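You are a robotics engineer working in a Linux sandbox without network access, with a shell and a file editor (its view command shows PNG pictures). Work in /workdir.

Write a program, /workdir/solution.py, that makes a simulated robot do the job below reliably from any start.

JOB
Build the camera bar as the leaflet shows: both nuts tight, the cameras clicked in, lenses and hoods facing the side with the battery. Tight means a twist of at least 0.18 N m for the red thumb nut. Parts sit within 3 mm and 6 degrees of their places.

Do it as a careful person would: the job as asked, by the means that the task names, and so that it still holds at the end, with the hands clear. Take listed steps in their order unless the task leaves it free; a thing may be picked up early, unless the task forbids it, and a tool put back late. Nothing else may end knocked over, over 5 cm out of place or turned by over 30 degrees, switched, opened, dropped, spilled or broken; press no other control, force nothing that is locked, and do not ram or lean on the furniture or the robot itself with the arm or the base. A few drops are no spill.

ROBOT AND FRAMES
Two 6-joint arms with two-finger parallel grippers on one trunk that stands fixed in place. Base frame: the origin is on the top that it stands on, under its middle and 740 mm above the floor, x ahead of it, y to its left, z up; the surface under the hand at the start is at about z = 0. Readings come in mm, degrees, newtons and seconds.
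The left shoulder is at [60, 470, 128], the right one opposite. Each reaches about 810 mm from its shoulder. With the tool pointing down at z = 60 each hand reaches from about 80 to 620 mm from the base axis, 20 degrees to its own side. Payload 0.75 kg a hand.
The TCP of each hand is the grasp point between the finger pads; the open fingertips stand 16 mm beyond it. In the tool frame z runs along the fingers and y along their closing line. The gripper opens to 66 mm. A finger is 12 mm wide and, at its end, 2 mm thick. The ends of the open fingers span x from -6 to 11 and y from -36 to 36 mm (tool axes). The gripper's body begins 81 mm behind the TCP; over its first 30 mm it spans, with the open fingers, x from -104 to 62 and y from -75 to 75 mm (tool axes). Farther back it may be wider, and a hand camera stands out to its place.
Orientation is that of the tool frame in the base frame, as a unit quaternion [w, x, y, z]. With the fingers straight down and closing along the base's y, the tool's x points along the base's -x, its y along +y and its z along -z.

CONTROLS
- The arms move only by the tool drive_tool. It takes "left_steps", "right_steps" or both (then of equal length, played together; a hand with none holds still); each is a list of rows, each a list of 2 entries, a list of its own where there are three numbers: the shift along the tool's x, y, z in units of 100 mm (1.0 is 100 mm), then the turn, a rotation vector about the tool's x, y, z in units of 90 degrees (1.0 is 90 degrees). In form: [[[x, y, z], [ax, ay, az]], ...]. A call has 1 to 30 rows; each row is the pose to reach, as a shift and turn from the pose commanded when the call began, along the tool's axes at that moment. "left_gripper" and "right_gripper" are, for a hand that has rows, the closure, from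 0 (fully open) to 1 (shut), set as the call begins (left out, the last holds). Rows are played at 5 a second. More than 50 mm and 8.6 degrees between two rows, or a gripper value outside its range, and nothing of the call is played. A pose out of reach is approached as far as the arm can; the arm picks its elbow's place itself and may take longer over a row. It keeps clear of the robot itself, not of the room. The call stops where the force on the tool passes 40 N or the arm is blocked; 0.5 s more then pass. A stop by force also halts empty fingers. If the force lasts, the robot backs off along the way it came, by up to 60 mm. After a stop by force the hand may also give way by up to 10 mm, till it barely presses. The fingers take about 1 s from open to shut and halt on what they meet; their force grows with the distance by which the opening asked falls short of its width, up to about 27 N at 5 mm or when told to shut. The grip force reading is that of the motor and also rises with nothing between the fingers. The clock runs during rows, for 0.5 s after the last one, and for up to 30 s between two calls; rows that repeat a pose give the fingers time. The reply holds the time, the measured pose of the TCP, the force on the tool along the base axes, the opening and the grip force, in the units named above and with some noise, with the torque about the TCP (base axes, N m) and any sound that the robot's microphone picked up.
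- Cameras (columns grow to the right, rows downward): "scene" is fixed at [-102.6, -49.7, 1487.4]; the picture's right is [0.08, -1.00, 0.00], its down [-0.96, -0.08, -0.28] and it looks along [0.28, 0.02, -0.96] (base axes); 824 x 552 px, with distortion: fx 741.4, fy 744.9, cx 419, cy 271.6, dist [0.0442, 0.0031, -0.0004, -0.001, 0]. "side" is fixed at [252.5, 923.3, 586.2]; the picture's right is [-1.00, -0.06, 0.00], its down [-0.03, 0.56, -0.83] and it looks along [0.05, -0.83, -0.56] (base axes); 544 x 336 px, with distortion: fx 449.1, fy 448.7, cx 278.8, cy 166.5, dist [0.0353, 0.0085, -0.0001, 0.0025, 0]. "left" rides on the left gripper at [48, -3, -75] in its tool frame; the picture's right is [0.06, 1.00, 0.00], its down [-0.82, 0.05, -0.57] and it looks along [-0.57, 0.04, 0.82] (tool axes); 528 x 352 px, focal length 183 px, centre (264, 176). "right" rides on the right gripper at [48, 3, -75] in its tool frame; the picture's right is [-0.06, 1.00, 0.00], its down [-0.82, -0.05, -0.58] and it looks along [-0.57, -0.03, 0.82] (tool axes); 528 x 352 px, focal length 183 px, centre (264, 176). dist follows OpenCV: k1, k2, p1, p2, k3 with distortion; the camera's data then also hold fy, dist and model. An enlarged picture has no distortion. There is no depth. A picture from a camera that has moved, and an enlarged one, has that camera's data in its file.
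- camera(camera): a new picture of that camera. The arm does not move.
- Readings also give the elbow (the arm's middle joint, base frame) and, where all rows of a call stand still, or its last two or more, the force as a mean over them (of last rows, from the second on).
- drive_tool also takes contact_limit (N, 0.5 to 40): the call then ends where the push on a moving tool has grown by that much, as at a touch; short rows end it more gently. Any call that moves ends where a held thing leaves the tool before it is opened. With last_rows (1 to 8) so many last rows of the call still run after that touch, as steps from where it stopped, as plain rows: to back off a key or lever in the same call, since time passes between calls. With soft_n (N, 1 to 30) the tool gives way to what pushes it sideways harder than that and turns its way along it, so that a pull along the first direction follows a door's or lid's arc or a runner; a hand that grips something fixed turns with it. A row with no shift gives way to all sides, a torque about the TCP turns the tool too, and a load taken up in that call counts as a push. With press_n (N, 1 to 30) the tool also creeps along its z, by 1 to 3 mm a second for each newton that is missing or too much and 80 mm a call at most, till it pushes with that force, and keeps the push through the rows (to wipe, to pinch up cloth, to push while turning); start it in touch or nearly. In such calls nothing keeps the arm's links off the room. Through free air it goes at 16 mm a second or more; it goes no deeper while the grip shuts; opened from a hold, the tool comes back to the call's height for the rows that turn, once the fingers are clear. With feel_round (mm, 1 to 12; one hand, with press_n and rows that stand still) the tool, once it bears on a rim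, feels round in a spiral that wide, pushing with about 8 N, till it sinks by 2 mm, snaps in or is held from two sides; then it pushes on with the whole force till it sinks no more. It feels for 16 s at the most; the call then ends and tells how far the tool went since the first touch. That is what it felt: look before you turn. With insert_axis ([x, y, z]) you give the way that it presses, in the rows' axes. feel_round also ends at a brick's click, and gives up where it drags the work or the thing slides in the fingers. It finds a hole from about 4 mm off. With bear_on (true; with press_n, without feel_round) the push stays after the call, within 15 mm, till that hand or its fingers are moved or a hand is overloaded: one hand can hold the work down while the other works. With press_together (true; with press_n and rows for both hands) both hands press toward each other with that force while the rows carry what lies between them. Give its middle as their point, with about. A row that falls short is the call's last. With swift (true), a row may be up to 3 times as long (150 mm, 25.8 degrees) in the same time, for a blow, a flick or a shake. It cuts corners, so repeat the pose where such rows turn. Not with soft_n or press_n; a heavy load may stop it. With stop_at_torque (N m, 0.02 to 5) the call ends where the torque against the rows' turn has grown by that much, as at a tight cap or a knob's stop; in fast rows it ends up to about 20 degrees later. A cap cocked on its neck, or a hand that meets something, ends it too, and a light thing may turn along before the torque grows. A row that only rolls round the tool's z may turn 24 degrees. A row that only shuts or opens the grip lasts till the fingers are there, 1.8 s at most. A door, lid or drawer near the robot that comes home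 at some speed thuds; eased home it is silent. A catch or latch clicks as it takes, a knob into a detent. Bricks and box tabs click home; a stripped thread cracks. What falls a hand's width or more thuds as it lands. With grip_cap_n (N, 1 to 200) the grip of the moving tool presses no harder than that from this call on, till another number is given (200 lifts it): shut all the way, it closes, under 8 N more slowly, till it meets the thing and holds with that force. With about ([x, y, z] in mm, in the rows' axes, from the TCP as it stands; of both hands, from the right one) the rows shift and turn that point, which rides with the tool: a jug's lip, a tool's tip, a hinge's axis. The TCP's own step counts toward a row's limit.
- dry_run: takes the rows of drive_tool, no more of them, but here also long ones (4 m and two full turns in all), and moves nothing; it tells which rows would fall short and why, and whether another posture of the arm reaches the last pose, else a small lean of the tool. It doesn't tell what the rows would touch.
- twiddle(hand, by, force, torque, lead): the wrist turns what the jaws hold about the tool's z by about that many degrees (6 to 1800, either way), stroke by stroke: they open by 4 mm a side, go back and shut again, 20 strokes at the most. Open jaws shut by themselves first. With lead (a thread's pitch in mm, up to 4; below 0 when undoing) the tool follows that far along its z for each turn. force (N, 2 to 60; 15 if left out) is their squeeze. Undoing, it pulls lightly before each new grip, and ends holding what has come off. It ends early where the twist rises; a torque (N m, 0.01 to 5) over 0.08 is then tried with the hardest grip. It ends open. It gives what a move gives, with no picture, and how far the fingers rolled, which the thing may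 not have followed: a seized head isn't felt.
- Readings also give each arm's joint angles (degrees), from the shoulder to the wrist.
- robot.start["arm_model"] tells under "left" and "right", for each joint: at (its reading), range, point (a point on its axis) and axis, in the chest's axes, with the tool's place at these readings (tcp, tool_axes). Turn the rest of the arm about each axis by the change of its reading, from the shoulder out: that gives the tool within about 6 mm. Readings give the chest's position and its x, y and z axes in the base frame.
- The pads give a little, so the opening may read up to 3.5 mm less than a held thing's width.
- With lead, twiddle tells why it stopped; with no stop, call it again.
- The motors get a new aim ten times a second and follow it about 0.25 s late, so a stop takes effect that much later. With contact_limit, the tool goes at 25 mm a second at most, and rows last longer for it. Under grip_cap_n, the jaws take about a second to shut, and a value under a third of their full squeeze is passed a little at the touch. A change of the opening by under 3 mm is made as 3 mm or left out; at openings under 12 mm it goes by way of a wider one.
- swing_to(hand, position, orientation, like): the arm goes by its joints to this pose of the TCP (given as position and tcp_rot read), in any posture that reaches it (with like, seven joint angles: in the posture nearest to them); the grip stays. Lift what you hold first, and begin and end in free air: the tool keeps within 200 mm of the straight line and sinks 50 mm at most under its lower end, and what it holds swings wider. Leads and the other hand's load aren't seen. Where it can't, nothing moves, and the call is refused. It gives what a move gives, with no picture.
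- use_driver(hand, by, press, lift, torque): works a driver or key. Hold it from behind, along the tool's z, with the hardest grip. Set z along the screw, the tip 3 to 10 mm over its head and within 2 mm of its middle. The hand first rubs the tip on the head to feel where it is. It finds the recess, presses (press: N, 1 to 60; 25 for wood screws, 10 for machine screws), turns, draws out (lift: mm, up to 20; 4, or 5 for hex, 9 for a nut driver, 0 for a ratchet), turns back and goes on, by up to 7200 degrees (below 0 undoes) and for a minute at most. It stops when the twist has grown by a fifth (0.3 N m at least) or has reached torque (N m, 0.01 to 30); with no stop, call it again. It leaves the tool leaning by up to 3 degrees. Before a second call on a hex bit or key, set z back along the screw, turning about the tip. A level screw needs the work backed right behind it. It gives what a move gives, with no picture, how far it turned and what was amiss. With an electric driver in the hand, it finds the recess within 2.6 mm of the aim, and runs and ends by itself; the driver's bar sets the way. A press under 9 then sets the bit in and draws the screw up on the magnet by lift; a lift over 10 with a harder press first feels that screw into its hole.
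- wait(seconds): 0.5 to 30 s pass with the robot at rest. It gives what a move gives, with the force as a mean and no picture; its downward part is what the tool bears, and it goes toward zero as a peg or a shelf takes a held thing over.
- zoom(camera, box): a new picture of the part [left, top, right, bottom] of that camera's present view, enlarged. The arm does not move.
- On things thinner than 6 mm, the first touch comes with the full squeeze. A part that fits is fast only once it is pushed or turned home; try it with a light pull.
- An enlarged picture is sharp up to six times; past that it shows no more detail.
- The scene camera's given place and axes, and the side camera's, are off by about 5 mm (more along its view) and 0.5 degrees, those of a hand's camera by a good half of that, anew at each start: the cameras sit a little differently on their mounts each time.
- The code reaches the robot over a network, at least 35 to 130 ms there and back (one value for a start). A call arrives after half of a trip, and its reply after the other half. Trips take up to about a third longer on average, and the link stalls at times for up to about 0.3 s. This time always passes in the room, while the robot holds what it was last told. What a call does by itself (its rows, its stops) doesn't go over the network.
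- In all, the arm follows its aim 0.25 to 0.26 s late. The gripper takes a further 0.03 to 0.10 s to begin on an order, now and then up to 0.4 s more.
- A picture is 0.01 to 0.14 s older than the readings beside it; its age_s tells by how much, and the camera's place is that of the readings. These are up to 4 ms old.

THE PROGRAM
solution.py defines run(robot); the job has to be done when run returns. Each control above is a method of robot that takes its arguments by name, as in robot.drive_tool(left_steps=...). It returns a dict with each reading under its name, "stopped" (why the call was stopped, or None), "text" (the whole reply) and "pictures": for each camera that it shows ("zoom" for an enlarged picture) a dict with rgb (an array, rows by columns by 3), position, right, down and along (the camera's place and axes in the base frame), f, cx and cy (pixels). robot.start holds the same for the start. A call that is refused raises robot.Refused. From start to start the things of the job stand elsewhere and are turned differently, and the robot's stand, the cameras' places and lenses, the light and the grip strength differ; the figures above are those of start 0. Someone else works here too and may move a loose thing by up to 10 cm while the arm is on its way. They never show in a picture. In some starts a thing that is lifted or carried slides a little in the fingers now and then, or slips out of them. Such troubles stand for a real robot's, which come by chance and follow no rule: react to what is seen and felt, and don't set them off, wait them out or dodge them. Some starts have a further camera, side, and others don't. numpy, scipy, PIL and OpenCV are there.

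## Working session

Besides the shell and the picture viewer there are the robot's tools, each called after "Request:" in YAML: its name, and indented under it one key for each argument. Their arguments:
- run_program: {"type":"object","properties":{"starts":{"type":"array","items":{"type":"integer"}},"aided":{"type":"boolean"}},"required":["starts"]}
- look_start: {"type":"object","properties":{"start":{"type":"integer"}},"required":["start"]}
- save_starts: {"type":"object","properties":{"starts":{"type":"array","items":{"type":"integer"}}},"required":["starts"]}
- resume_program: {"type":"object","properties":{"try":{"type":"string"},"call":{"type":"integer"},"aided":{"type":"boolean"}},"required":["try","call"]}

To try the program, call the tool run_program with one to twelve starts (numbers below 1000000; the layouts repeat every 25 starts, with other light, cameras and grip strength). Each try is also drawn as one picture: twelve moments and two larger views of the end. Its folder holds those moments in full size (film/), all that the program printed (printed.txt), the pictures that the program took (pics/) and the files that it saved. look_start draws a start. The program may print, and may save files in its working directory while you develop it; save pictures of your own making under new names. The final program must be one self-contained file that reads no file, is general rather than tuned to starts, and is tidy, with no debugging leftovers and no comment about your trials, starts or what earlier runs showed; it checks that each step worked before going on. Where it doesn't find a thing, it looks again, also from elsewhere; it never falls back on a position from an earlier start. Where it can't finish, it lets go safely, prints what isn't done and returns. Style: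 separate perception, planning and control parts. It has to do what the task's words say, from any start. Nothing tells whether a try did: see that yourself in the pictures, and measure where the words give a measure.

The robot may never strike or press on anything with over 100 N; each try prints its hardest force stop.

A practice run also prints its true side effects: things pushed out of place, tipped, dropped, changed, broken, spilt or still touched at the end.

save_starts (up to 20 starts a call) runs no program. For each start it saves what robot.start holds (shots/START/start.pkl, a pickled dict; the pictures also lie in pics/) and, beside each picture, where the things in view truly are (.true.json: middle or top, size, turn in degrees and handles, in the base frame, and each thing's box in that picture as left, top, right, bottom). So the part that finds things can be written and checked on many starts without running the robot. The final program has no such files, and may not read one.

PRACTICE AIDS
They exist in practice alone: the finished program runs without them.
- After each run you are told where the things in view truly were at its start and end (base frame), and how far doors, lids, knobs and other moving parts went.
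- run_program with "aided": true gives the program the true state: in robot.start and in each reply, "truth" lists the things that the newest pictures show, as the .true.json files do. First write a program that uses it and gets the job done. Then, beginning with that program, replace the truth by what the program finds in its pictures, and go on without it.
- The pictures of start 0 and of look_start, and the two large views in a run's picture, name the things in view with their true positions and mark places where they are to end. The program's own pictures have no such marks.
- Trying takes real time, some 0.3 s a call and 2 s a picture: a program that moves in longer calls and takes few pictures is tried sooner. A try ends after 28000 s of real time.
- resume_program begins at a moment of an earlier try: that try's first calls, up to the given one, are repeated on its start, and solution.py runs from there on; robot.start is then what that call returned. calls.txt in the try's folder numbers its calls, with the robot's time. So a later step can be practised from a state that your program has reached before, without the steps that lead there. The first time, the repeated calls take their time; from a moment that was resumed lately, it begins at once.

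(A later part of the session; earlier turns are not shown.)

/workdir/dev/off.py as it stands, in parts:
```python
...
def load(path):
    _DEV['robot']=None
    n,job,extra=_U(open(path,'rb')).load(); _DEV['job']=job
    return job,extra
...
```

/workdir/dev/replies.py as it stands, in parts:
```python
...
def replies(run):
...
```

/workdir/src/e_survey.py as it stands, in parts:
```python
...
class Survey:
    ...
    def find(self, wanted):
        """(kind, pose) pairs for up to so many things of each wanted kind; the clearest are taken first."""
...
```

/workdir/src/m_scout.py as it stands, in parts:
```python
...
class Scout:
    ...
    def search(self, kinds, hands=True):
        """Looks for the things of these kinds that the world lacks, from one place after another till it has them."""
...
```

```bash
cd /workdir; cat src/n_skills.py src/z_job.py
```

```text
# ======================================================================================
# CONTROL: taking, carrying and fitting parts
# ======================================================================================

class Handler:
    """Brings a part into a hand in such a way that it can be built in; intent is the hand and pose last made for."""

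    def __init__(self, world, mover, scout):
        self.world, self.mover, self.scout, self.arms = world, mover, scout, mover.arms
        self.intent = None

    def holder(self, thing):
        return next((arm for arm in self.arms.values() if arm.thing is thing), None)

    def plan(self, step, thing, near=None):
        arm = self.holder(thing)
        for awkward in (False, True):
            planner = GraspPlanner(self.world, thing, step, self.mover.parked_bodies(), arm and (arm.hand, arm.grasp), awkward)
            transfer = planner.plan(near)
            if transfer:
                break
        log("  plan", thing.kind.name, thing.middle, describe(transfer))  # DEV
        if arm and not transfer:
            self.unload(arm)
            raise Mishap(f"the {thing.kind.name} could not be used as it was held")
        return transfer

    def clear_way(self, step):
        """Sets aside the parts of later steps that a hand still holds, or that would be hemmed in by then."""
        later = [thing for thing in self.world.loose(*PARTS) if thing.kind is not step.kind]
        for thing in sorted(later, key=lambda thing: not self.holder(thing)):
            vetted, thing.vetted, own = thing.vetted, True, self.world.last_step(thing.kind)
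            if self.holder(thing) or not vetted and GraspPlanner(self.world, thing, own, self.mover.parked_bodies()).hemmed_in():
                self.set_aside(thing)

    def set_aside(self, thing):
        """Moves a part of a later step to a free spot, if that can be done; tells whether it has."""
        step = self.world.last_step(thing.kind)
        transfer = self.plan(step, thing)
        if transfer and transfer.start is not None:
            transfer = self.approach(step, thing, transfer)
            if self.pick(self.arms[transfer.hand], thing, transfer):
                transfer = self.plan(step, thing)
        if transfer:
            self.set_down(self.arms[transfer.hand], transfer.end)
        return bool(transfer)

    def choose(self, step):
        """The part to be built in next, with its first carry: one that is held or badly seated, or else the easiest."""
        things, place = self.world.loose(step.kind), apply(self.world.place_of(step), step.kind.middle)
        things = ([thing for thing in things if self.holder(thing)]
                  or [thing for thing in things if np.linalg.norm(thing.middle - place) < 35] or things)
        plans = [(thing, self.plan(step, thing)) for thing in things]
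        if any(transfer for _, transfer in plans):
            return min((plan for plan in plans if plan[1]), key=lambda plan: plan[1].cost)
        neighbours = [(np.linalg.norm(other.middle - point), other) for point in [place] + [thing.middle for thing in things]
                      for other in self.world.loose(*PARTS) if other.kind is not step.kind]
        for distance, other in sorted(neighbours, key=lambda entry: entry[0]):
            if distance < 150 and self.set_aside(other):
                break
        raise Mishap(f"no {step.kind.name} can be taken as things lie")

    def fetch(self, step):
        """Tells the arm that holds a part for the step, and the pose at which it can let the part go."""
        thing, transfer = self.choose(step)
        for _ in range(8):
            slid = transfer.start is None
            if not slid:
                transfer = self.approach(step, thing, transfer)
                slid = self.pick(self.arms[transfer.hand], thing, transfer)
            arm, unsure = self.arms[transfer.hand], len(thing.options) > 1
            if unsure:
                self.scout.show(arm)
            if unsure or slid:
                transfer = self.plan(step, thing)
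            if transfer.last:
                return arm, transfer.end
            self.set_down(arm, transfer.end)
            transfer = self.plan(step, thing)
            if transfer is None:
                break
        raise Mishap(f"the {thing.kind.name} cannot be turned as it is needed")

    def approach(self, step, thing, transfer):
        """Takes the open hand over a thing and plans anew with what its camera shows, till the plan stands."""
        for _ in range(5):
            arm, tool = self.arms[transfer.hand], transfer.start @ transfer.grasp.pose
            self.intent = arm.hand, tool
            self.mover.park(self.mover.other(arm))
            router = self.mover.router(arm, transfer.grasp.opening)
            line = arm.kinematics.solve(np.array([tool @ shift(z=-back) for back in (42, 56, 70, 84)]))
            free = np.cumprod(np.r_[True, ((arm.kinematics.room(line) > 1) & (router.clearance(line) > 6))[1:]])
            if not self.mover.go(arm, line[free.sum() - 1], transfer.grasp.opening):
                raise Mishap(f"there is no way to the {thing.kind.name}")
            self.scout.inspect(arm, thing)
            transfer = self.plan(step, thing, self.intent)
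            if transfer is None:
                break
            if transfer.hand == arm.hand and np.less(gap_between(tool, transfer.start @ transfer.grasp.pose), (12, 12)).all():
                return transfer
        raise Mishap(f"the {thing.kind.name} cannot be taken as it lies")

    def pick(self, arm, thing, transfer):
        """Takes and lifts a thing; tells whether it sits in the hand otherwise than planned."""
        grasp, thing.pose = transfer.grasp, transfer.start
        self.move(arm, thing.pose @ grasp.pose @ shift(z=-42), pace=20, opening=grasp.opening)
        before = thing.pose
        self.scout.inspect(arm, thing)
        if gap_between(before, thing.pose)[1] > 45:
            raise Mishap(f"the {thing.kind.name} is not as it was")
        tool = thing.pose @ grasp.pose
        self.move(arm, tool @ shift(z=-30), tool @ shift(z=-1))
        arm.settle(tool, PINCH, 1.3, 1.0, 2)
        width = arm.grip(0.0)
        log("  grip", width, grasp.width, twist_between(tool, arm.pose))  # DEV
        if not -4.5 < width - grasp.width < 2.5:
            raise Mishap(f"the fingers did not shut on the {thing.kind.name}")
        arm.thing, arm.grasp = thing, Grasp(inverse(thing.pose) @ arm.pose, grasp.width)
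        arm.grasp.pose[:3, 3] -= arm.grasp.pose[:3, 1] * (arm.grasp.pose[:3, 1] @ (arm.grasp.pose - grasp.pose)[:3, 3])
        self.move(arm, shift(z=Station.RISE) @ arm.pose, pace=9)
        self.check_grip(arm)
        self.scout.check_held(arm)
        return not np.less(gap_between(grasp.pose, arm.grasp.pose), (3, 5)).all()

    @staticmethod
    def check_grip(arm):
        if not arm.holds:
            raise Mishap(f"the {arm.thing.kind.name} has slipped out of the hand")

    @staticmethod
    def move(arm, *targets, **options):
        stopped = arm.line(*targets, **options)
        if stopped:
            raise Mishap(f"the {arm.hand} hand was stopped ({stopped})")

    def carry(self, arm, pose, rise):
        """Takes the held thing to so many mm over a pose."""
        self.intent = arm.hand, pose @ arm.grasp.pose
        if not self.mover.go(arm, arm.kinematics.solve(shift(z=rise) @ pose @ arm.grasp.pose)):
            raise Mishap(f"there is no way for the {arm.thing.kind.name}")
        self.check_grip(arm)

    def set_down(self, arm, pose):
        thing = arm.thing
        self.carry(arm, pose, Station.RISE)
        self.scout.check_held(arm)
        tool = pose @ arm.grasp.pose
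        self.move(arm, shift(z=6) @ tool)
        self.move(arm, shift(z=-1.5) @ tool, pace=5)
        thing.level = apply(pose, thing.kind.middle)[2] - thing.kind.height(pose) / 2
        self.let_go(arm)
        self.draw_back(arm, 42)
        self.scout.inspect(arm, thing)

    def unload(self, arm):
        """Puts down what a hand holds, however it sits there; it has to be found anew."""
        thing = arm.thing
        tool = unloading(self.mover.router(arm), thing.kind.boxes.at(inverse(arm.grasp.pose)), self.world.spots(40))
        if tool is None:
            raise Mishap(f"there is no room to put the {thing.kind.name} down")
        self.carry(arm, tool @ inverse(arm.grasp.pose), 40)
        self.move(arm, tool, pace=6)
        self.let_go(arm)
        self.world.lose(thing)
        self.draw_back(arm, 42)

    @staticmethod
    def let_go(arm):
        arm.thing.pose = arm.pose @ inverse(arm.grasp.pose)
        opening, arm.thing, arm.grasp = arm.grasp.opening, None, None
        arm.grip(opening)

    def draw_back(self, arm, distance):
        self.move(arm, arm.pose @ shift(z=-distance))
        arm.sync()

    def back_off(self, arm):
        """After a mishap, takes a hand clear of what it has met; it keeps what it still holds."""
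        if arm.thing:
            arm.grip(0.0)
            if arm.holds:
                arm.thing.pose = arm.pose @ inverse(arm.grasp.pose)
            else:
                self.world.lose(arm.thing)
                arm.thing, arm.grasp = None, None
        elif arm.value("finger_force") > 5:
            arm.grip(arm.opening + 10)
        if arm.pose[2, 3] < 320:
            ways = [shift(z=36) @ arm.pose, arm.pose @ shift(z=-40)][::1 if arm.thing else -1]
            joints = arm.kinematics.solve(np.array(ways))
            router = self.mover.router(arm)
            good = (arm.kinematics.room(joints) > -2) & (router.clearance(joints) > min(router.clearance(arm.joints), 3.0) - 1)
            if good.any():
                arm.line(ways[good.argmax()], pace=9)
        arm.sync()


class Fitter:
    """Puts a held part in its place, and makes it fast there."""

    TIGHT, TIGHT_ENOUGH = 0.34, 0.27

    def __init__(self, world, scout, handler):
        self.world, self.scout, self.handler, self.mover = world, scout, handler, handler.mover

    def fit(self, arm, step, end):
        thing, clicks = arm.thing, arm.link.clicks
        self.handler.carry(arm, self.world.gate_of(step) @ end, step.depth + 10)
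        checkpoint("over " + step.kind.name, (arm, step))  # DEV
        if step.gate:
            self.pass_gate(arm, step)
        self.insert(arm, step)
        if step.kind is CAMERA and arm.link.clicks == clicks:
            arm.press(16, 24, 30)
        clicked = step.kind is CAMERA and arm.link.clicks > clicks
        held = arm.pose
        self.handler.let_go(arm)
        if clicked:
            thing.pose, step.thing, step.fast = self.world.place_of(step), thing, True
        self.lay_flat(arm, step.kind, held)
        self.handler.draw_back(arm, Station.CLEAR)
        if step.gate:
            self.handler.move(arm, self.world.gate_of(step) @ arm.pose, pace=6)
        if not clicked:
            self.check_seat(arm, step, thing)

    def pass_gate(self, arm, step):
        """Lines the hand up in front of the place, and takes it in slowly."""
        for _ in range(2):
            tool = shift(z=step.depth + 8) @ self.scout.take_aim(arm, step)
            arm.settle(self.world.gate_of(step) @ tool, -80 * Z)
        log("  gate", self.mover.router(arm).clearance(arm.kinematics.solve(np.array([tool, shift(z=-20) @ tool]))))  # DEV
        self.handler.move(arm, tool, pace=6)

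    def lay_flat(self, arm, kind, held):
        """Nudges a part that was tipped forward in the hand at the pose held, so that it sinks into its pocket."""
        along, back = self.world.foot.pose[:3, :2].T
        if kind is RECORDER:
            self.handler.move(arm, shift(*-7 * back) @ held, held, pace=4, free=False)
        if kind is BATTERY:
            swung = nudged(held @ shift(z=-85), np.r_[0, 0, 0, 7.5 * along]) @ shift(z=85)
            self.handler.move(arm, swung, pace=4, free=False)
            arm.grip(58.0)

    def check_seat(self, arm, step, thing):
        """Takes a part that has been let go for built in, if it sits as it should."""
        off = self.scout.find_at_place(arm, step, thing)
        aside, above = 2.2 if step.kind is HOOD else 3.5, 8.0 if step.kind is NUT else 4.5
        if np.hypot(*off[:2]) > aside or off[2] > step.proud + above or (np.abs(off[3:]) > 5.5).any():
            raise Mishap(f"the {step.kind.name} does not sit right")
        play = np.clip(off * (1, 1, 0, 0, 0, 1), -1.5, 1.5)
        thing.pose = thing.kind.alike(self.world.place_of(step), thing.pose) @ nudged(shift(z=step.proud), play)
        step.thing, step.fast = thing, not step.proud

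    def make_fast(self, step):
        if step.kind is NUT:
            self.tighten(step)
        else:
            self.click_in(step)
        step.thing.pose, step.fast = shift(z=-step.proud) @ step.thing.pose, True

    def line_up(self, arm, step):
        """Holds the part over its place, in line with it; tells the tool's pose that seats it."""
        for _ in range(4):
            tool = self.scout.take_aim(arm, step)
            point = apply(inverse(arm.grasp.pose), (0, 0, 0))
            miss = np.hypot(*(apply(tool, point) - apply(arm.pose, point))[:2])
            turned = gap_between(tool, arm.pose)[1]
            log("  line up", miss, turned)  # DEV
            if miss < 2.5 and turned < 2:
                break
            self.handler.move(arm, shift(z=step.depth + 10) @ tool)
        return tool

    def enter(self, arm, step):
        """Lowers the part till it goes in; where it lands on a rim instead, it is lifted and tried a little aside.

        Tells the tool's pose that seats the part.
        """
        for _ in range(3):
            tool, hole = self.line_up(arm, step), HoleSearch()
            point = apply(inverse(arm.grasp.pose), (0, 0, 0))
            for _ in range(7):
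                aim = shift(*hole.likeliest()) @ tool
                self.handler.move(arm, shift(z=step.depth + 5) @ aim, pace=7)
                arm.settle(shift(z=step.depth + 4.5) @ aim, point)
                for deep in (4, 7):
                    self.handler.move(arm, shift(z=step.depth - deep) @ aim, pace=4, free=False)
                    landed = apply(arm.pose, point) - apply(tool, point)
                    log("  landed", hole.likeliest(), landed - step.depth * Z, arm.force)  # DEV
                    if landed[2] < step.depth - 3:
                        return shift(*landed[:2]) @ tool
                hole.rule_out(landed[:2])
            self.handler.move(arm, shift(z=step.depth + 10) @ tool, pace=7)
        raise Mishap(f"the {step.kind.name} does not go in")

    def insert(self, arm, step):
        """Lowers the part into its place, square with the foot; a cradle or hood that binds drops once it is let go."""
        seat = self.enter(arm, step) @ inverse(arm.grasp.pose)
        if step.snug:
            seat = self.world.place_of(step) @ shift(y=-step.snug) @ step.entry
            self.handler.move(arm, shift(z=step.depth - 4) @ seat @ arm.grasp.pose, pace=4, free=False)
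        if step.kind in (CRADLE, CAMERA, HOOD):
            seat = frame(step.kind.alike(self.world.foot.pose @ step.place, seat)[:3, :3], seat[:3, 3])
        self.handler.move(arm, shift(z={NUT: 4, BATTERY: 0}.get(step.kind, -4)) @ seat @ arm.grasp.pose, pace=5, free=False)
        if step.kind is not NUT and not self.is_down(arm, step):
            arm.press(12)
            if not self.is_down(arm, step) and step.kind not in (CRADLE, HOOD):
                raise Mishap(f"the {step.kind.name} does not go down")

    def is_down(self, arm, step):
        miss = twist_between(self.scout.take_aim(arm, step) @ inverse(arm.grasp.pose), arm.thing.pose)
        log("  down", miss, arm.force)  # DEV
        return miss[2] < step.proud + 4.5

    def click_in(self, step):
        """Presses a camera home with the tips of the shut fingers."""
        camera = step.thing
        holds = [shift(z=CAMERA.size[2]) @ turn(2, yaw) @ turn(1, 180 + lean) @ shift(z=-16)
                 for lean in (0, 10, 20, 30) for yaw in range(0, 360, 30)]
        tools = camera.pose @ np.array(holds)
        for arm in self.mover.nearest_first(camera.middle):
            router = Router(arm.kinematics, gripper_boxes(0.0), self.world.obstacles(camera))
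            joints = arm.kinematics.solve(np.array([shift(z=40) @ tools, shift(z=-5) @ tools]))
            good = np.flatnonzero(((arm.kinematics.room(joints) > 4) & (router.clearance(joints) > 4)).all(axis=0))
            if len(good) and self.mover.go(arm, joints[0, good[0]], 40.0):
                self.scout.find_build(self.scout.site_views(arm, step))
                clicks, tool = arm.link.clicks, camera.pose @ holds[good[0]]
                self.handler.move(arm, shift(z=15) @ tool, opening=0.0)
                self.handler.move(arm, tool, pace=5, free=False)
                arm.press(18, 26, 30)
                self.handler.draw_back(arm, 30)
                if arm.link.clicks > clicks:
                    return
        raise Mishap("the camera does not click in")

    def plan_stroke(self, step, opening):
        """The arm that is to turn a nut, and the joint angles along its stroke."""
        place, plans = shift(*step.thing.pose[:2, 3], self.world.place_of(step)[2, 3]), []
        for arm in self.mover.nearest_first(place[:3, 3]):
            obstacles = Boxes.join(self.world.obstacles(step.thing), self.mover.parked_bodies()[arm.hand])
            plans.append((arm, nut_stroke(Router(arm.kinematics, gripper_boxes(opening), obstacles), place)))
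        return max(plans, key=lambda plan: min(len(plan[1]), 24))

    def tighten(self, step):
        """Runs a nut down its stud, stroke by stroke, and pulls it tight; a leaning hand runs it with a lighter grip."""
        opening = 36.0
        arm, stroke = self.plan_stroke(step, opening)
        log("  stroke", arm.hand, len(stroke), stroke[0] if len(stroke) else None)  # DEV
        if len(stroke) < 4 or not self.mover.go(
                arm, arm.kinematics.solve(arm.kinematics.forward(stroke[0]) @ shift(z=-30)), opening):
            raise Mishap("there is no way to the nut")
        before = self.world.place_of(step)
        self.scout.find_build(self.scout.site_views(arm, step))
        tools = shift(*(self.world.place_of(step) - before)[:3, 3]) @ arm.kinematics.forward(stroke)
        stroke, force = arm.kinematics.solve(tools), 200.0 if tilt_between(tools[0, :3, 2], -Z) < 5 else 13.0
        square = int(np.abs(stroke[:-3, 5] + 10).argmin())
        self.handler.move(arm, tools[0], pace=7)
        for _ in range(400 // len(stroke)):
            self.grip_nut(arm, stroke[0], force)
            snug = arm.follow([stroke[1:] - stroke[0] + arm.joints], 48.0, free=False, stop_at_torque=0.12)
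            log("  turned", arm.value("width"), twist_between(tools[0] @ shift(*PINCH), arm.pose @ shift(*PINCH)), snug)  # DEV
            self.wind_back(arm, stroke[square if snug else 0, 5], opening)
            if snug:
                self.grip_nut(arm, stroke[square])
                if self.pull_tight(arm):
                    arm.grip(opening)
                    self.handler.move(arm, arm.pose @ shift(z=-30))
                    return
                self.wind_back(arm, stroke[0, 5], opening)
        raise Mishap("the nut does not get tight")

    @staticmethod
    def grip_nut(arm, joints, force=200.0):
        arm.settle(arm.kinematics.forward(joints), PINCH, 1.0, 1.8, 3)
        arm.rest()
        if abs(arm.grip(0.0, force) - 24.5) > 4:
            raise Mishap("the fingers did not shut on the nut")

    @staticmethod
    def wind_back(arm, roll, opening):
        """Opens the fingers and rolls them back to an angle of the last joint."""
        arm.grip(opening)
        arm.sync()
        if arm.follow([np.r_[arm.joints[:5], roll]], 60.0):
            raise Mishap("the hand met something beside the nut")

    def pull_tight(self, arm):
        """Rolls the hand on in small steps, till the twist is ample or the fingers slip; tells whether it was enough."""
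        twists = [0.0]
        while len(twists) < 17 and np.mean(twists[-2:]) < self.TIGHT:
            arm.play([arm.aim @ turn(2, 3)] * 3)
            twists.append(-arm.pose[:3, 2] @ arm.value("ft_torque"))
        log("  twists", np.array(twists))  # DEV
        return np.mean(twists[-2:]) > self.TIGHT or np.convolve(twists, np.ones(3) / 3).max() > self.TIGHT_ENOUGH


# ======================================================================================
# THE JOB
# ======================================================================================

class Job:
    """Works through the leaflet."""

    TRIES = 9

    def __init__(self, robot):
        self.link = Link(robot)
        calibration = Calibration(robot.start)
        self.world = World(calibration.kinematics)
        self.arms = {hand: Arm(hand, self.link, calibration) for hand in HANDS}
        self.mover = Mover(self.world, self.arms)
        self.scout = Scout(self.world, calibration, Eyes(self.link, calibration, self.arms), self.mover)
        self.handler = Handler(self.world, self.mover, self.scout)
        self.fitter = Fitter(self.world, self.scout, self.handler)

    def build(self):
        self.persist(self.look_round)
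        while self.world.next_step:
            self.persist(self.take_step)
        self.persist(self.scout.clear_view)

    def look_round(self):
        self.scout.calibrate()
        self.scout.search([TRAY] + PARTS)

    def take_step(self):
        step = self.world.next_step
        checkpoint(step.kind.name)  # DEV
        self.handler.clear_way(step)
        if step.thing is None:
            arm, end = self.handler.fetch(step)
            self.fitter.fit(arm, step, end)
        if not step.fast:
            self.fitter.make_fast(step)

    def persist(self, action):
        """Tries an action till it works, with the hands drawn back and a fresh look after each mishap."""
        for attempt in range(self.TRIES):
            try:
                if attempt:
                    self.recover()
                action()
                self.world.shunned.clear()
                return
            except (Mishap, ValueError) as mishap:
                print(f"Trying again: {mishap}.")
                log("MISHAP", mishap, _tb.format_exc() if isinstance(mishap, ValueError) else "")  # DEV
        raise Failure("no try has worked")

    def recover(self):
        if self.handler.intent:
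            self.world.shunned.append(self.handler.intent)
        for arm in self.arms.values():
            self.handler.back_off(arm)
        if self.world.surveyed:
            self.scout.search(PARTS)

    def give_up(self, reason):
        """Puts down what the hands hold, draws them clear and tells what is left to do."""
        left = [step.kind.name for step in self.world.steps if not step.fast]
        print(f"Stopped: {reason}. Not built in: {', '.join(left) or 'nothing'}.")
        log("NOT DONE", reason, _tb.format_exc()[-900:])  # DEV
        for arm in sorted(self.arms.values(), key=lambda arm: arm.thing is not None):
            with contextlib.suppress(Mishap):
                self.handler.back_off(arm)
                if arm.thing:
                    self.handler.unload(arm)
                self.mover.park(arm)


def run(robot):
    job = Job(robot)
    job = dev_begin(job)  # DEV
    try:
        job.build()
    except Exception as trouble:
        job.give_up(trouble)
```

```bash
cd /workdir; cat src/m_scout.py src/f_world.py
```

```text
# ======================================================================================
# CONTROL: looking, to keep the world up to date
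# ======================================================================================

class Scout:
    """Moves the cameras about, and enters what they show in the world and in the calibration."""

    RESTING = np.diag([4.0, 4.0, 0.6, 0.25, 0.25, 4.0]) ** 2
    ASKEW = np.diag([4.0, 4.0, 4.0, 6.0, 6.0, 5.0]) ** 2
    STANDING = np.diag([2.0, 2.0, 0.8, 0.3, 0.3, 1.0]) ** 2
    SLIDING = np.diag([0.5, 0.5, 0.1, 0.15, 0.15, 0.4]) ** 2

    def __init__(self, world, calibration, eyes, mover):
        self.world, self.calibration, self.eyes, self.mover = world, calibration, eyes, mover
        self.arms = mover.arms

    def calibrate(self):
        """Lets all cameras see the foot, and begins again if it has been moved meanwhile."""
        for _ in range(4):
            self.world.clear()
            self.search([FOOT], hands=False)
            if not self.world.of(FOOT):
                raise Failure("the foot is not to be found")
            foot = self.world.foot
            view = self.eyes.close("scene", apply(foot.pose, FOOT.shape.points), 30)
            before = Fit([view], FOOT.shape, foot.pose, np.diag([5, 5, 10, 0.7, 0.7, 2]) ** 2)
            self.calibration.begin(foot.pose)
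            self.calibration.add(view, before.pose, before.information)
            seen = [self.sight_foot(arm) for arm in self.arms.values()]
            self.clear_view()
            later = self.eyes.close("scene", apply(foot.pose, FOOT.shape.points), 30)
            later.pose = view.pose
            after = Fit([later], FOOT.shape, before.pose, np.diag([5, 5, 0.5, 0.1, 0.1, 2]) ** 2)
            log("calibration", seen, before.score, after.score, gap_between(before.pose, after.pose), self.calibration.values)  # DEV
            if all(seen) and after.score > 0.8 * before.score and np.less(gap_between(before.pose, after.pose), (1.0, 0.5)).all():
                self.world.clear()
                self.world.add(FOOT, self.calibration.foot())
                self.mover.margins = dict.fromkeys(HANDS, 0.0)
                return
        raise Failure("the cameras could not be calibrated on the foot")

    def sight_foot(self, arm, count=9):
        """Looks at the foot from postures that differ as much as they can; tells whether enough of them saw it."""
        self.mover.park(self.mover.other(arm))
        groups = [vantages(self.mover.router(arm), arm.mount, self.world.foot.middle, distances, 20, 65)
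                  for distances in ((240, 360), (360, 600))]
        choices, far = np.vstack(groups), np.repeat([0, 1], [len(group) for group in groups])
        novelty, good = np.full(len(choices), 90.0), 0
        for _ in range(2 * count):
            index = self.mover.go_near(arm, choices, -60 * novelty + 1e4 * far * (good < 2))
            if index is None:
                break
            novelty = np.minimum(novelty, np.linalg.norm((choices - choices[index]) * (1, 1.5, 1.5, 0.6, 1, 0.3), axis=1))
            wide, foot = self.eyes.wide(arm.hand), self.calibration.foot()
            doubt = self.calibration.foot_doubt(wide)
            rough = Fit.anywhere(wide, FOOT.shape, foot, doubt, count=12)
            close = self.eyes.close(arm.hand, apply(rough.pose, FOOT.shape.points))
            fit = Fit([close], FOOT.shape, foot, doubt, start=rough.pose)
            log("  foot", rough.score, fit.score, fit.seen, twist_between(foot, fit.pose))  # DEV
            keep_picture(close, [(FOOT.shape, fit.pose)], "cal")  # DEV
            if fit.score > 0.55 and fit.seen > 50:
                self.calibration.add(close, fit.pose, fit.information)
                good += 1
                if good == count:
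                    break
        return good >= count - 3

    def clear_view(self):
        for arm in self.arms.values():
            self.mover.park(arm)

    def search(self, kinds, hands=True):
        """Looks for the things of these kinds that the world lacks, from one place after another till it has them."""
        self.clear_view()
        views = [self.eyes.table()]
        if self.world.surveyed:
            self.review(views[0])
        if any(self.take_from(views[0], kinds, effort) for effort in (0, 1)):
            return
        for view in self.hand_views() if hands else ():
            views.append(view)
            if self.take_from(view, kinds, 1):
                return
        if not any(self.take_from(view, kinds, 2) for view in views):
            self.world.doubted.clear()

    def review(self, view):
        """Follows the build in the scene camera's view, and forgets the loose things that have left their places."""
        world, survey = self.world, Survey(view, self.world.level_at)
        shape, around = world.shape_of(world.built), view.around(world.foot.middle, 330, 1.4)
        for spread in (3, 15, 50):
            fit = Fit.anywhere(around, shape, world.foot.levelled, np.diag([spread, spread, 1, 0.2, 0.2, spread / 4]) ** 2)
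            log("  review build", fit.score, twist_between(world.foot.pose, fit.pose))  # DEV
            if fit.score > 0.5:
                world.move(world.built, fit.pose)
                break
        for thing in world.built:
            survey.take(thing.kind, thing.pose)
        for thing in set(world.loose(*PARTS)) - {arm.thing for arm in self.arms.values()}:
            mark = survey.examine(thing.kind, thing.levelled)[0]
            log("  review", thing.kind.name, mark)  # DEV
            if mark is not None and mark < 0.5:
                world.lose(thing)

    def hand_views(self):
        """Views from the hands all over the table, beginning near where a thing was last missed."""
        points = list(itertools.product((330, 130, 520), (-480, -300, -100, 100, 300, 480)))
        if self.world.missed is not None:
            points.sort(key=lambda point: np.hypot(*(point - self.world.missed[:2])))
        for x, y in points:
            arm = self.arms["left" if y > 0 else "right"]
            self.mover.park(self.mover.other(arm))
            choices = vantages(self.mover.router(arm), arm.mount, np.array([x, y, 0.0]), (330, 420), 25)
            if self.mover.go_near(arm, choices, 2000 * arm.kinematics.forward(choices)[:, 2, 2]) is not None:
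                yield self.eyes.wide(arm.hand)

    def take_from(self, view, kinds, effort):
        """Enters the missing things that a view shows; tells whether all are known now."""
        world, survey = self.world, Survey(view, self.world.level_at, self.world.doubted, effort)
        for thing in world.things:
            survey.take(thing.kind, thing.pose)
        if view.camera == "scene" and not world.of(LEAFLET):
            world.side = max(world.side, survey.right_edge())
            world.add(LEAFLET, survey.leaflet())
        for group in ([FOOT, TRAY], PARTS):
            wanted = {kind: kind.count - len(world.of(kind)) for kind in group if kind in kinds}
            for kind, pose in survey.find(wanted):
                thing = world.add(kind, pose)
                thing.vote(votes_in(view, kind, pose) * {CAMERA: 1.0, HOOD: 0.5}.get(kind, 0.0))
                if kind is UPRIGHT and pose[2, 2] > 0.9 and not any(t.kind is HOLDER for t in world.near(pose[:3, 3], 0)):
                    world.add(HOLDER, pose)
        world.surveyed = world.surveyed or kinds != [FOOT]
        return all(len(world.of(kind)) == kind.count for kind in kinds if kind is not TRAY)

    def inspect(self, arm, thing):
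        """Finds a loose thing, and those round it, from where the hand stands."""
        kind, guess, wide = thing.kind, thing.levelled, self.eyes.wide(arm.hand)
        others = self.world.shapes_near(thing.middle, thing, *self.world.of(TRAY))
        close = self.eyes.close(arm.hand, apply(guess, kind.shape.points), 18)
        views = [wide.around(thing.middle, np.linalg.norm(kind.size) + 30, 0.6), close]
        fit = Fit.closely(views, kind.shape, guess, self.RESTING, others)
        log("  inspect", kind.name, fit.score, fit.seen, twist_between(guess, fit.pose))  # DEV
        if fit.score < 0.65:
            askew = Fit.closely(views, kind.shape, guess, self.ASKEW, others)
            log("  askew", askew.score, askew.seen, twist_between(guess, askew.pose))  # DEV
            if askew.score > max(fit.score + 0.12, 0.55):
                fit, thing.level = askew, None
        keep_picture(close, [(kind.shape, fit.pose)], "see")  # DEV
        if not shows(close, kind, fit):
            self.world.forget(thing)
            raise Mishap(f"the {kind.name} is not where it was")
        for holder in self.world.near(thing.pose[:3, 3], 0) if kind is UPRIGHT else ():
            if holder.kind is HOLDER:
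                holder.pose = fit.pose
        thing.pose = fit.pose
        thing.vote(votes_in(close, kind, fit.pose, others) * (0.4 if kind is HOOD else 1.0))
        for other in self.world.near(thing.middle, 70):
            if other is not thing and other not in self.world.built and other.kind in PARTS + [TRAY]:
                fit = Fit([wide], other.kind.shape, other.levelled, self.RESTING / 2, self.world.shapes_near(other.middle, other))
                log("   neighbour", other.kind.name, fit.score, fit.seen, twist_between(other.pose, fit.pose))  # DEV
                if fit.score > 0.55 and fit.seen > 8:
                    other.pose = fit.pose

    def find_held(self, arm, views):
        """Finds how the held thing sits in the hand."""
        thing, tool = arm.thing, views[0].tool
        guess = tool @ inverse(arm.grasp.pose)
        pinch = shift(*apply(tool, PINCH)) @ frame(tool[:3, :3], 0.0)
        lever = np.eye(6)
        lever[:3, 3:] = np.radians(np.cross(np.eye(3), guess[:3, 3] - pinch[:3, 3])).T
        doubt = lever @ doubt_in(pinch, [2.0, 0.8, 2.0, 0.7, 3.0, 0.7]) @ lever.T
        fit = Fit.closely(views, thing.kind.shape, guess, doubt, self.world.shapes_near(thing.middle, thing))
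        log("  held", fit.score, fit.seen, twist_between(inverse(tool) @ guess, inverse(tool) @ fit.pose))  # DEV
        if not shows(views[-1], thing.kind, fit):
            keep_picture(views[-1], [(thing.kind.shape, fit.pose)], "lost")  # DEV
            raise Mishap(f"the {thing.kind.name} is not where the hand should have it")
        thing.pose = fit.pose
        arm.grasp = Grasp(inverse(thing.pose) @ tool, arm.grasp.width)

    def check_held(self, arm):
        arm.thing.pose = arm.pose @ inverse(arm.grasp.pose)
        views = [self.eyes.wide(arm.hand), self.eyes.close(arm.hand, apply(arm.thing.pose, arm.thing.kind.shape.points))]
        self.find_held(arm, views)
        keep_picture(views[-1], [(arm.thing.kind.shape, arm.thing.pose)], "held")  # DEV
        arm.grasp.pose = inverse(arm.thing.vote(votes_in(views[-1], arm.thing.kind, arm.thing.pose))) @ arm.grasp.pose

    def show(self, arm):
        """Holds a thing up to the scene camera till it is plain which way round it is."""
        thing = arm.thing
        for _ in range(3):
            choices = showings(self.mover.router(arm), thing, arm.grasp, self.eyes.outlook("scene"))
            heights, strides = arm.kinematics.forward(choices)[:, 2, 3], Router.stride(choices, arm.joints)
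            if self.mover.go_near(arm, choices, 2.0 * heights - 2.0 * np.minimum(strides, 200)) is None:
                break
            view = self.eyes.close("scene", apply(thing.pose, thing.kind.shape.points), 30)
            view.blockers = [(finger_shape(arm.opening), arm.pose)]
            fit = Fit.closely([view.around(thing.middle, 80, 0.7), view], thing.kind.shape, thing.pose, np.diag([5, 5, 4, 1, 1, 1]) ** 2)
            log("  shown", fit.score, twist_between(thing.pose, fit.pose))  # DEV
            keep_picture(view, [(thing.kind.shape, fit.pose)], "show")  # DEV
            arm.grasp.pose = inverse(thing.vote(votes_in(view, thing.kind, fit.pose))) @ arm.grasp.pose
            if len(thing.options) == 1:
                return
        raise Mishap(f"it is not plain which way round the {thing.kind.name} is")

    def find_build(self, views):
        """Finds the build, and then its bar and its foot apart, as the uprights have some play between them."""
        world = self.world
        others = world.shapes_near(world.foot.middle, *world.built, *world.of(TRAY, LEAFLET), within=280)
        fit = Fit.closely(views, world.shape_of(world.built), world.foot.levelled, self.STANDING, others)
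        log("  build", fit.score, fit.seen, twist_between(world.foot.pose, fit.pose))  # DEV
        if fit.score < 0.45:
            keep_picture(views[0], [(world.shape_of(world.built), fit.pose)], "lost")  # DEV
            raise Mishap("the foot is not where it was")
        world.move(world.built, fit.pose)
        bar = [thing for thing in world.built if thing.kind in (RAIL, NUT, CRADLE, CAMERA, HOOD)]
        if bar:
            self.refine(views, bar)
            self.refine(views, [thing for thing in world.built if thing.kind in (FOOT, RECORDER, BATTERY)])

    def refine(self, views, things):
        """Follows things that may have slid a little together."""
        others = self.world.shapes_near(things[0].middle, *things, within=230)
        fit = Fit(views, self.world.shape_of(things), things[0].pose, self.SLIDING, others, (4, 3, 2))
        log("  refine", things[0].kind.name, len(things), fit.score, fit.seen, twist_between(things[0].pose, fit.pose))  # DEV
        if fit.score > 0.5:
            self.world.move(things, fit.pose)

    def site_views(self, arm, step):
        """A wide view, and close ones of where a step's part meets what carries it."""
        place = self.world.place_of(step)
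        points = [[(x, 0, z) for z in (0, 45)] for x in STUD_X] if step.kind is RAIL else [
            [(x, y, z) for x in step.kind.size[0] / 2 * np.array([-1, 1]) for y in step.kind.size[1] / 2 * np.array([-1, 1])
             for z in (0, step.depth + 30)]]
        return [self.eyes.wide(arm.hand)] + [self.eyes.close(arm.hand, apply(place, group)) for group in points]

    def take_aim(self, arm, step):
        """Finds the held part and what will carry it in the same pictures; tells the tool's pose that brings it in."""
        thing, views = arm.thing, self.site_views(arm, step)
        self.find_held(arm, views)
        self.find_build(views)
        for carrier in step.carriers:
            self.refine(views, [carrier.thing])
        keep_picture(views[-1], [(thing.kind.shape, thing.pose), (self.world.shape_of(self.world.built), self.world.foot.pose)], "aim")  # DEV
        return thing.kind.alike(self.world.place_of(step) @ step.entry, thing.pose) @ arm.grasp.pose

    def find_at_place(self, arm, step, thing):
        """Finds a part that has been let go at its place; tells the twist by which it is off, in the place's axes."""
        views = self.site_views(arm, step)
        self.find_build(views)
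        place = thing.kind.alike(self.world.place_of(step), thing.pose)
        others = self.world.shapes_near(thing.middle, thing)
        fits = [Fit.closely(views, thing.kind.shape, guess, np.diag([1.5, 1.5, 3.0, 2.0, 2.0, 2.0]) ** 2, others)
                for guess in (place, nudged(place, twist_between(place, thing.pose) * 0.6))]
        fit = max(fits, key=lambda fit: fit.score)
        off = twist_between(np.eye(4), inverse(place) @ fit.pose)
        log("  seat", fit.score, fit.seen, off)  # DEV
        keep_picture(views[-1], [(thing.kind.shape, fit.pose), (self.world.shape_of(self.world.built), self.world.foot.pose)], "seat")  # DEV
        if not shows(views[-1], thing.kind, fit):
            self.world.forget(thing)
            raise Mishap(f"the {thing.kind.name} is not at its place")
        thing.pose, thing.level = fit.pose, None
        return off


# ======================================================================================
# PLANNING: what stands where
# ======================================================================================

class Thing:
    """A thing that lies flat on a level, or askew if that is None.

    votes tell how well each of its kind's lookalikes suits what has been seen, and vetted that it has been made
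    sure that a hand can still take it when its turn comes.
    """

    def __init__(self, kind, pose, level):
        self.kind, self.pose, self.level = kind, pose, level
        self.votes, self.vetted = np.zeros(len(kind.lookalikes)), False

    @property
    def middle(self):
        return apply(self.pose, self.kind.middle)

    @property
    def options(self):
        """The lookalikes that it may still be."""
        return [k for k, votes in enumerate(self.votes) if votes > self.votes.max() - 1.0]

    @property
    def levelled(self):
        return self.pose if self.level is None else self.kind.levelled(self.pose, self.level)

    def vote(self, votes):
        """Takes in votes, and takes the thing to be turned as the best lookalike; tells that turn."""
        alikes, votes = self.kind.lookalikes, self.votes + votes
        best, votes = alikes[votes.argmax()], np.maximum(votes - votes.max(), -2.5)
        self.pose = self.pose @ best
        self.votes = np.array([votes[np.argmin([np.abs(best @ a - b).max() for b in alikes])] for a in alikes])
        return best


class World:
    """The things that have been found, the build's steps, and the room that the robot must keep out of.

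    doubted holds things that were not there when a hand came, missed the place where one was last lost, and shunned
    the (hand, pose) pairs that led to mishaps. side is how far to the right the room is free.
    """

    TABLE = Boxes.between(((-400, -900, -100), (1100, 900, 0)))
    UNKNOWN = Boxes.between(((0, -400, 0), (700, 400, 120)), ((200, -600, 0), (700, 600, 120)))
    MAST = Boxes.between(((-52, -52, 0), (52, 52, 45)), ((-300, -32, 0), (32, 32, 900)))

    def __init__(self, kinematics):
        self.kinematics, self.steps = kinematics, leaflet_steps()
        self.clear()

    def clear(self):
        self.things, self.doubted, self.shunned, self.missed = [], [], [], None
        self.surveyed, self.side = False, 580.0

    def of(self, *kinds):
        return [thing for thing in self.things if thing.kind in kinds]

    def add(self, kind, pose):
        """Notes a thing; as it stands on the table, the wall can only begin beyond it."""
        middle, flat = apply(pose, kind.middle), np.abs(pose[2, :3]).max() > 0.998
        self.things.append(Thing(kind, pose, 0.0 if kind in (FOOT, TRAY, LEAFLET) else self.level_at(middle) if flat else None))
        self.side = max(self.side, -middle[1] + 50)
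        return self.things[-1]

    def lose(self, thing):
        self.things.remove(thing)
        self.missed = thing.middle

    def forget(self, thing):
        self.lose(thing)
        self.doubted.append(thing)

    @property
    def foot(self):
        return self.of(FOOT)[0]

    @property
    def built(self):
        return [self.foot] + [step.thing for step in self.steps if step.thing]

    @property
    def next_step(self):
        return next((step for step in self.steps if not step.fast), None)

    def loose(self, *kinds):
        return [thing for thing in self.of(*kinds) if thing not in self.built]

    @staticmethod
    def move(things, pose):
        """Moves the first of some things to a pose, and the others with it."""
        change = pose @ np.linalg.inv(things[0].pose)
        for thing in things:
            thing.pose = change @ thing.pose

    @staticmethod
    def shape_of(things):
        """Some things as one shape, in the frame of the first."""
        shape = Shape()
        for thing in things:
            shape.add(thing.kind.shape, inverse(things[0].pose) @ thing.pose)
        return shape

    def place_of(self, step):
        """Where a step's part goes, given how the parts that carry it sit."""
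        nominal = self.foot.pose @ step.place
        if not step.carriers or not all(carrier.thing for carrier in step.carriers):
            return nominal
        places = [c.kind.alike(c.thing.pose, self.foot.pose @ c.place) @ inverse(c.place) @ step.place for c in step.carriers]
        if step.kind is RAIL:
            a, b = (apply(c.thing.pose, (0, 0, 126)) for c in step.carriers)
            return shift(*(a + b) / 2 - 26 * Z) @ turn(2, np.degrees(np.arctan2(*(b - a)[1::-1])))
        if step.kind is NUT:
            return frame(nominal[:3, :3], places[0][:3, 3])
        return places[0]

    def last_step(self, kind):
        return [step for step in self.steps if step.kind is kind][-1]

    def boxes_before(self, step):
        """The room that the parts will take which have yet to be built in before a step."""
        return [early.kind.boxes.at(self.foot.pose @ early.place) for early in self.steps[:self.steps.index(step)]
                if not early.thing]

    def gate_of(self, step):
        """The shift from a step's place to where the hand comes down."""
        return shift(*-step.gate * self.foot.pose[:3, 1])

    def level_at(self, point):
        """The height of what a thing would lie on at a point."""
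        for kind, half, level in ((FOOT, (122, 63), 14.0), (TRAY, (138, 143), TRAY_FLOOR)):
            if any((np.abs(apply(inverse(thing.pose), point)[:2]) < half).all() for thing in self.of(kind)):
                return level
        return 0.0

    def spots(self, step):
        """Poses all over that part of the table and the trays which the hands reach well."""
        points = itertools.product(range(90, 500, step), range(-440, 441, step))
        return np.array([shift(x, y, self.level_at((x, y, 0))) for x, y in points])

    def near(self, point, distance):
        return [thing for thing in self.things
                if np.linalg.norm(thing.middle - point) < distance + np.linalg.norm(thing.kind.size) / 2]

    def shapes_near(self, point, *without, within=150):
        """The (shape, pose) pairs that may hide what is at a point."""
        return [(thing.kind.shape, thing.pose) for thing in self.near(point, within) if thing not in without]

    def obstacles(self, *without):
        wall = Boxes.between(((-400, -self.side - 200, 0), (1100, -self.side, 1200)), ((780, -900, 0), (1100, 900, 1200)))
        return Boxes.join(self.TABLE, self.MAST, wall, *(() if self.surveyed else (self.UNKNOWN,)),
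                          *(thing.kind.boxes.at(thing.pose) for thing in self.things if thing not in without))
```

```bash
cd /workdir; grep -n MISHAP runs/034_start9/log.txt | cut -c1-120; grep -n "checkpoint" runs/034_start9/log.txt | cut -c1-80; n=$(grep -n MISHAP runs/034_start9/log.txt | head -1 | cut -d: -f1); sed -n "$((n-25)),$((n+70))p" runs/034_start9/log.txt | grep -v -E "neighbour|spots|settle|  red |  foot " | cut -c1-170
```

```text
147: 154 MISHAP the fingers did not shut on the hood 
149: 157 MISHAP the right arm has not arrived 
151: 159 MISHAP the right arm has not arrived 
153: 161 MISHAP the right arm has not arrived 
155: 163 MISHAP the right arm has not arrived 
475: 526 MISHAP the cradle is not where it was 
567: 616 MISHAP the cradle is not where it was 
586: 637 MISHAP the cradle is not where it was 
606: 659 MISHAP the cradle is not where it was 
639: 692 MISHAP the right hand was stopped (stopped in row 8 (right hand): the force on the tool passed its limit at 42 
654: 712 MISHAP the camera is not where the hand should have it 
669: 731 MISHAP the camera is not where the hand should have it 
684: 750 MISHAP the camera is not where the hand should have it 
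699: 768 MISHAP the camera is not where the hand should have it 
714: 786 MISHAP the camera is not where the hand should have it 
75:  98 == checkpoint upright sim 182 s, real 201 s, cpu 27 s
174: 177 == checkpoint upright sim 343 s, real 393 s, cpu 80 s
194: 190 == checkpoint over upright sim 368 s, real 416 s, cpu 83 s
208: 204 == checkpoint upright sim 385 s, real 436 s, cpu 85 s
225: 217 == checkpoint over upright sim 409 s, real 459 s, cpu 86 s
239: 231 == checkpoint rail sim 425 s, real 481 s, cpu 87 s
252: 245 == checkpoint over rail sim 453 s, real 511 s, cpu 89 s
267: 259 == checkpoint nut sim 468 s, real 532 s, cpu 91 s
286: 273 == checkpoint over nut sim 493 s, real 563 s, cpu 96 s
334: 366 == checkpoint nut sim 720 s, real 859 s, cpu 98 s
350: 381 == checkpoint over nut sim 753 s, real 902 s, cpu 103 s
399: 469 == checkpoint cradle sim 985 s, real 1200 s, cpu 106 s
415: 485 == checkpoint over cradle sim 1025 s, real 1247 s, cpu 111 s
465: 519 == checkpoint cradle sim 1068 s, real 1321 s, cpu 114 s
488: 540 == checkpoint cradle sim 1094 s, real 1357 s, cpu 120 s
504: 554 == checkpoint over cradle sim 1124 s, real 1392 s, cpu 124 s
527: 569 == checkpoint cradle sim 1140 s, real 1421 s, cpu 126 s
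580: 633 == checkpoint cradle sim 1250 s, real 1554 s, cpu 154 s
601: 656 == checkpoint cradle sim 1301 s, real 1608 s, cpu 166 s
619: 675 == checkpoint cradle sim 1328 s, real 1641 s, cpu 173 s
650: 708 == checkpoint cradle sim 1370 s, real 1690 s, cpu 179 s
665: 728 == checkpoint cradle sim 1397 s, real 1726 s, cpu 184 s
680: 746 == checkpoint cradle sim 1422 s, real 1767 s, cpu 191 s
695: 765 == checkpoint cradle sim 1449 s, real 1804 s, cpu 198 s
710: 783 == checkpoint cradle sim 1475 s, real 1841 s, cpu 206 s
 132   grip 61.00 62.00 [0.12 -0.07 -0.08 0.11 -0.06 0.06]
 135   held 0.83 95.54 [-2.04 -0.51 0.32 0.3 -0.21 0.19]
 135   travel right [84 -1 127 1 44 -6] 3
 138   held 0.85 97.87 [0.07 -0.04 0.1 -0.15 0.18 0.1]
 144   inspect camera 0.85 98.17 [0.32 -1.44 1.31 0.21 0.1 0.2]
 144   plan hood [223.41 -525.31 13.5] right cost 7.2 relay tilt 5/4 end [290 -300 4] w 49.5
 144   travel right [-10 -35 144 -5 69 -109] 3
 147   inspect hood 0.86 103.49 [0.2 2.22 0.84 0.26 0.06 -0.3]
 147   plan hood [223.62 -523.16 14.34] right cost 7.4 relay tilt 4/4 end [290 -300 4] w 49.5
 150   inspect hood 0.79 133.30 [-0.01 -0.35 0.91 -0.21 0.05 0.05]
 154   grip 0.00 49.50 [-2.56 1.74 34.7 -0.16 0.23 -0.31]
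 154 MISHAP the fingers did not shut on the hood 
 156   travel right [8 -5 35 0 30 0] 3
 157 MISHAP the right arm has not arrived 
 158   travel right [8 -5 35 0 30 0] 2
 159 MISHAP the right arm has not arrived 
 160   travel right [8 -5 35 0 30 0] 2
 161 MISHAP the right arm has not arrived 
 162   travel right [8 -5 35 0 30 0] 2
 163 MISHAP the right arm has not arrived 
 164   travel right [8 -5 35 0 30 0] 2
 177   review build 0.83 [-0.51 0.28 1.14 -0.02 -0.08 -0.03]
 177   review battery 0.99
 177   review nut 0.91
 177   review cradle 0.89
 177   review camera 1.05
 177   review camera 1.09
 177   review hood 0.89
 177   review cradle 0.72
 177   review hood 1.03
 177   review upright 0.97
 177   review upright 0.91
 177   review camera 1.09
 177   review rail 0.96
 177   review hood 1.03
 177   review cradle 0.90
 177   review recorder 0.96
 177   review nut 1.00
 177 == checkpoint upright sim 343 s, real 393 s, cpu 80 s
 177   plan upright [338.62 416.83 67] left cost 0.0 last tilt 0/0 end [303 23 15] w 20
 177   plan upright [339.14 352 67] left cost 0.0 last tilt 0/0 end [303 23 15] w 20
 177   travel left [-23 -10 111 0 78 -22] 2
 180   inspect upright 0.76 64.80 [-0.08 -0.64 -0.16 0.06 0.35 1.38]
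 180   plan upright [339.45 351.29 66.84] left cost 0.2 last tilt 0/0 end [303 23 15] w 20
 183   inspect upright 0.74 67.24 [-0.02 -0.02 0.2 -0.05 0.15 -0.49]
 186   grip 19.20 20.00 [0.92 -0.22 -0.19 0.01 -0.2 0.11]
 189   held 0.79 63.25 [-0.09 0.73 1.21 -0.6 0.5 0.19]
 189   travel left [-62 31 62 1 86 -70] 2
 190 == checkpoint over upright sim 368 s, real 416 s, cpu 83 s
 192   held 0.73 52.76 [0.11 -0 -0.95 -0.06 -0.65 -0.25]
 192   build 0.82 227.17 [0.49 -0.39 -0.71 0.12 0.18 0.05]
 192   line up 1.77 0.73
 197   landed [0 0] [-0.21 0.4 -6.63] [3.9 -8.5 1.4]
 200   held 0.73 54.61 [0.28 0.03 0.03 0.02 0.36 -0.2]
 200   build 0.82 208.34 [-0.05 0.11 0.16 -0.03 0.14 0.08]
 200   down [-0.31 0.25 -0.75 0.08 0.11 -0.03] [2.2 -3.1 15.1]
 204   build 0.83 222.95 [-0.06 -0.1 0.09 0.08 0.01 -0.06]
 204   seat 0.75 71.56 [-0.14 0.31 -0.23 -0.01 -0.17 -0.26]
 204 == checkpoint upright sim 385 s, real 436 s, cpu 85 s
 204   plan upright [339.18 416.65 66.99] left cost 0.0 last tilt 0/0 end [192 7 15] w 20
 204   travel left [-11 -13 114 -0 78 -9] 3
 207   inspect upright 0.75 66.41 [0 -0.05 -0.44 -0.03 0.29 1.79]
 207   plan upright [339.51 416.63 66.56] left cost 0.2 last tilt 0/0 end [192 7 15] w 20
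 210   inspect upright 0.76 68.14 [-0.2 -0.27 0.28 0.12 -0.06 0.01]
```

```bash
cd /workdir; python3 - <<'E'
import re
L=open('runs/034_start9/replies.txt').read().split('\n')
for i in range(0,len(L)-1,2):
    n=int(L[i].split()[0])
    if 144<=n<=168 and ('drive' in L[i] or 'swing' in L[i]):
        r=L[i+1]
        g=lambda k: re.search(k+r': (\[.*?\]|[-\d.]+)',r).group(1)
        print(L[i][:60], g('time'), g('right_position'), g('right_joint angles'), g('right_wrist_force'), r[r.find('chest axes')+70:][:250])
E
python3 - <<'E'
import pickle
s=pickle.load(open('/workdir/shots/9/start.pkl','rb'))
print(s['arm_model']['right'])
E
```

```text
145 drive_tool {'right_gripper': 0.11363636363636365}  306.4 [219.8, -520.4, 114.7] [-8.8, -36.0, 0.0, 144.0, -7.9, 69.6, -109.4] [5.0, 0.5, 0.7] 
148 drive_tool {'right_gripper': 0.11363636363636365}  310.1 [220.5, -524.6, 70.4] [-10.5, -30.2, 0.0, 149.9, -8.3, 58.6, -109.8] [0.1, 2.4, 3.5] 
151 drive_tool {}  311.2 [221.0, -524.8, 62.4] [-10.5, -28.9, 0.0, 150.9, -8.5, 56.3, -109.5] [1.0, -1.5, 4.2] 
152 drive_tool {}  313.3 [218.7, -524.4, 64.4] [-10.1, -29.7, 0.0, 150.9, -8.9, 57.3, -109.2] [0.5, 0.1, 4.3] 
153 drive_tool {}  315.9 [218.5, -526.5, 64.2] [-10.5, -29.3, 0.0, 150.8, -9.1, 57.3, -109.1] [1.3, 0.4, 3.1] 
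154 drive_tool {'grip_cap_n': 200.0, 'right_gripper': 1.0}  317.9 [217.7, -526.3, 63.5] [-10.5, -29.3, 0.0, 151.0, -9.1, 57.3, -109.1] [0.5, 0.5, 2.5] 
155 drive_tool {'grip_cap_n': 200.0, 'right_gripper': 0.8484 319.5 [217.4, -526.2, 63.3] [-10.5, -29.3, 0.0, 151.0, -9.1, 57.3, -109.1] [0.4, 0.1, 1.1] 
156 drive_tool {}  323.0 [218.3, -520.3, 142.5] [-7.8, -37.9, 0.0, 139.7, -8.4, 76.2, -108.1] [1.2, 0.2, -5.3] 
157 drive_tool {}  328.5 [476.7, -425.4, 729.9] [7.8, 9.0, 0.0, 14.1, -4.3, 55.7, -17.7] [-1.9, -0.6, -3.9] 
158 swing_to {'hand': 'right', 'position': [463.636022072712 329.4 [469.5, -427.7, 735.3] [7.7, 9.0, 0.0, 12.7, -4.4, 56.4, -17.7] [-0.5, -0.1, -0.6] 
159 drive_tool {}  331.6 [421.8, -421.2, 791.6] [8.5, 11.4, 0.0, 1.7, -2.0, 50.3, -2.7] [2.5, -0.9, 2.2] 
160 swing_to {'hand': 'right', 'position': [400.027600327302 332.7 [415.4, -424.0, 795.7] [8.3, 10.9, 0.0, 1.7, -2.1, 50.1, -2.5] [-1.5, 1.7, -9.6] 
161 drive_tool {}  335.3 [390.6, -427.5, 811.2] [8.6, 8.9, 0.0, 1.7, -2.9, 49.0, -2.2] [1.7, -0.6, 9.1] 
162 swing_to {'hand': 'right', 'position': [368.012524170141 336.4 [382.8, -430.1, 814.9] [8.5, 8.3, 0.0, 1.7, -3.0, 48.9, -2.2] [-1.2, 0.6, -8.9] 
163 drive_tool {}  339.1 [387.9, -427.9, 812.7] [8.8, 8.7, 0.0, 1.7, -3.2, 48.9, -2.0] [2.4, -0.9, 9.6] 
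164 swing_to {'hand': 'right', 'position': [365.281088729838 340.2 [379.7, -430.3, 817.2] [8.6, 7.2, 0.0, 3.4, -3.3, 48.0, -2.1] [-1.1, 1.0, -8.3] 
165 drive_tool {}  342.6 [400.2, -424.6, 796.7] [8.3, -6.7, 0.0, 36.3, -2.3, 29.5, -1.2] [6.0, 0.6, 13.3] 
{'at': [49.72, 3.84, 0.0, 80.09, -0.12, 96.79, 49.72], 'range': [[-175.0, 175.0], [-104.0, 70.0], [0.0, 0.0], [2.0, 178.0], [-175.0, 175.0], [-105.0, 126.0], [-175.0, 175.0]], 'point': [[60.0, -470.0, -48.0], [60.0, -470.0, 0.0], [60.0, -470.0, 0.0], [111.4, -409.3, 295.4], [240.0, -257.6, 316.5], [304.3, -181.7, 327.1], [303.6, -182.9, 222.4]], 'axis': [[0.0, 0.0, 1.0], [-0.7629, 0.6465, 0.0], [0.0, 0.0, 0.0], [-0.7629, 0.6465, 0.0], [0.6428, 0.7587, 0.1058], [-0.7628, 0.6466, -0.0021], [-0.0064, -0.0109, -0.9999]], 'slides': [False, False, False, False, False, False, False], 'tcp': [303.1, -183.9, 127.4], 'tool_axes': [[-1.0, 0.001, 0.0056], [0.0009, 0.9999, -0.0109], [-0.0056, -0.0109, -0.9999]]}
```

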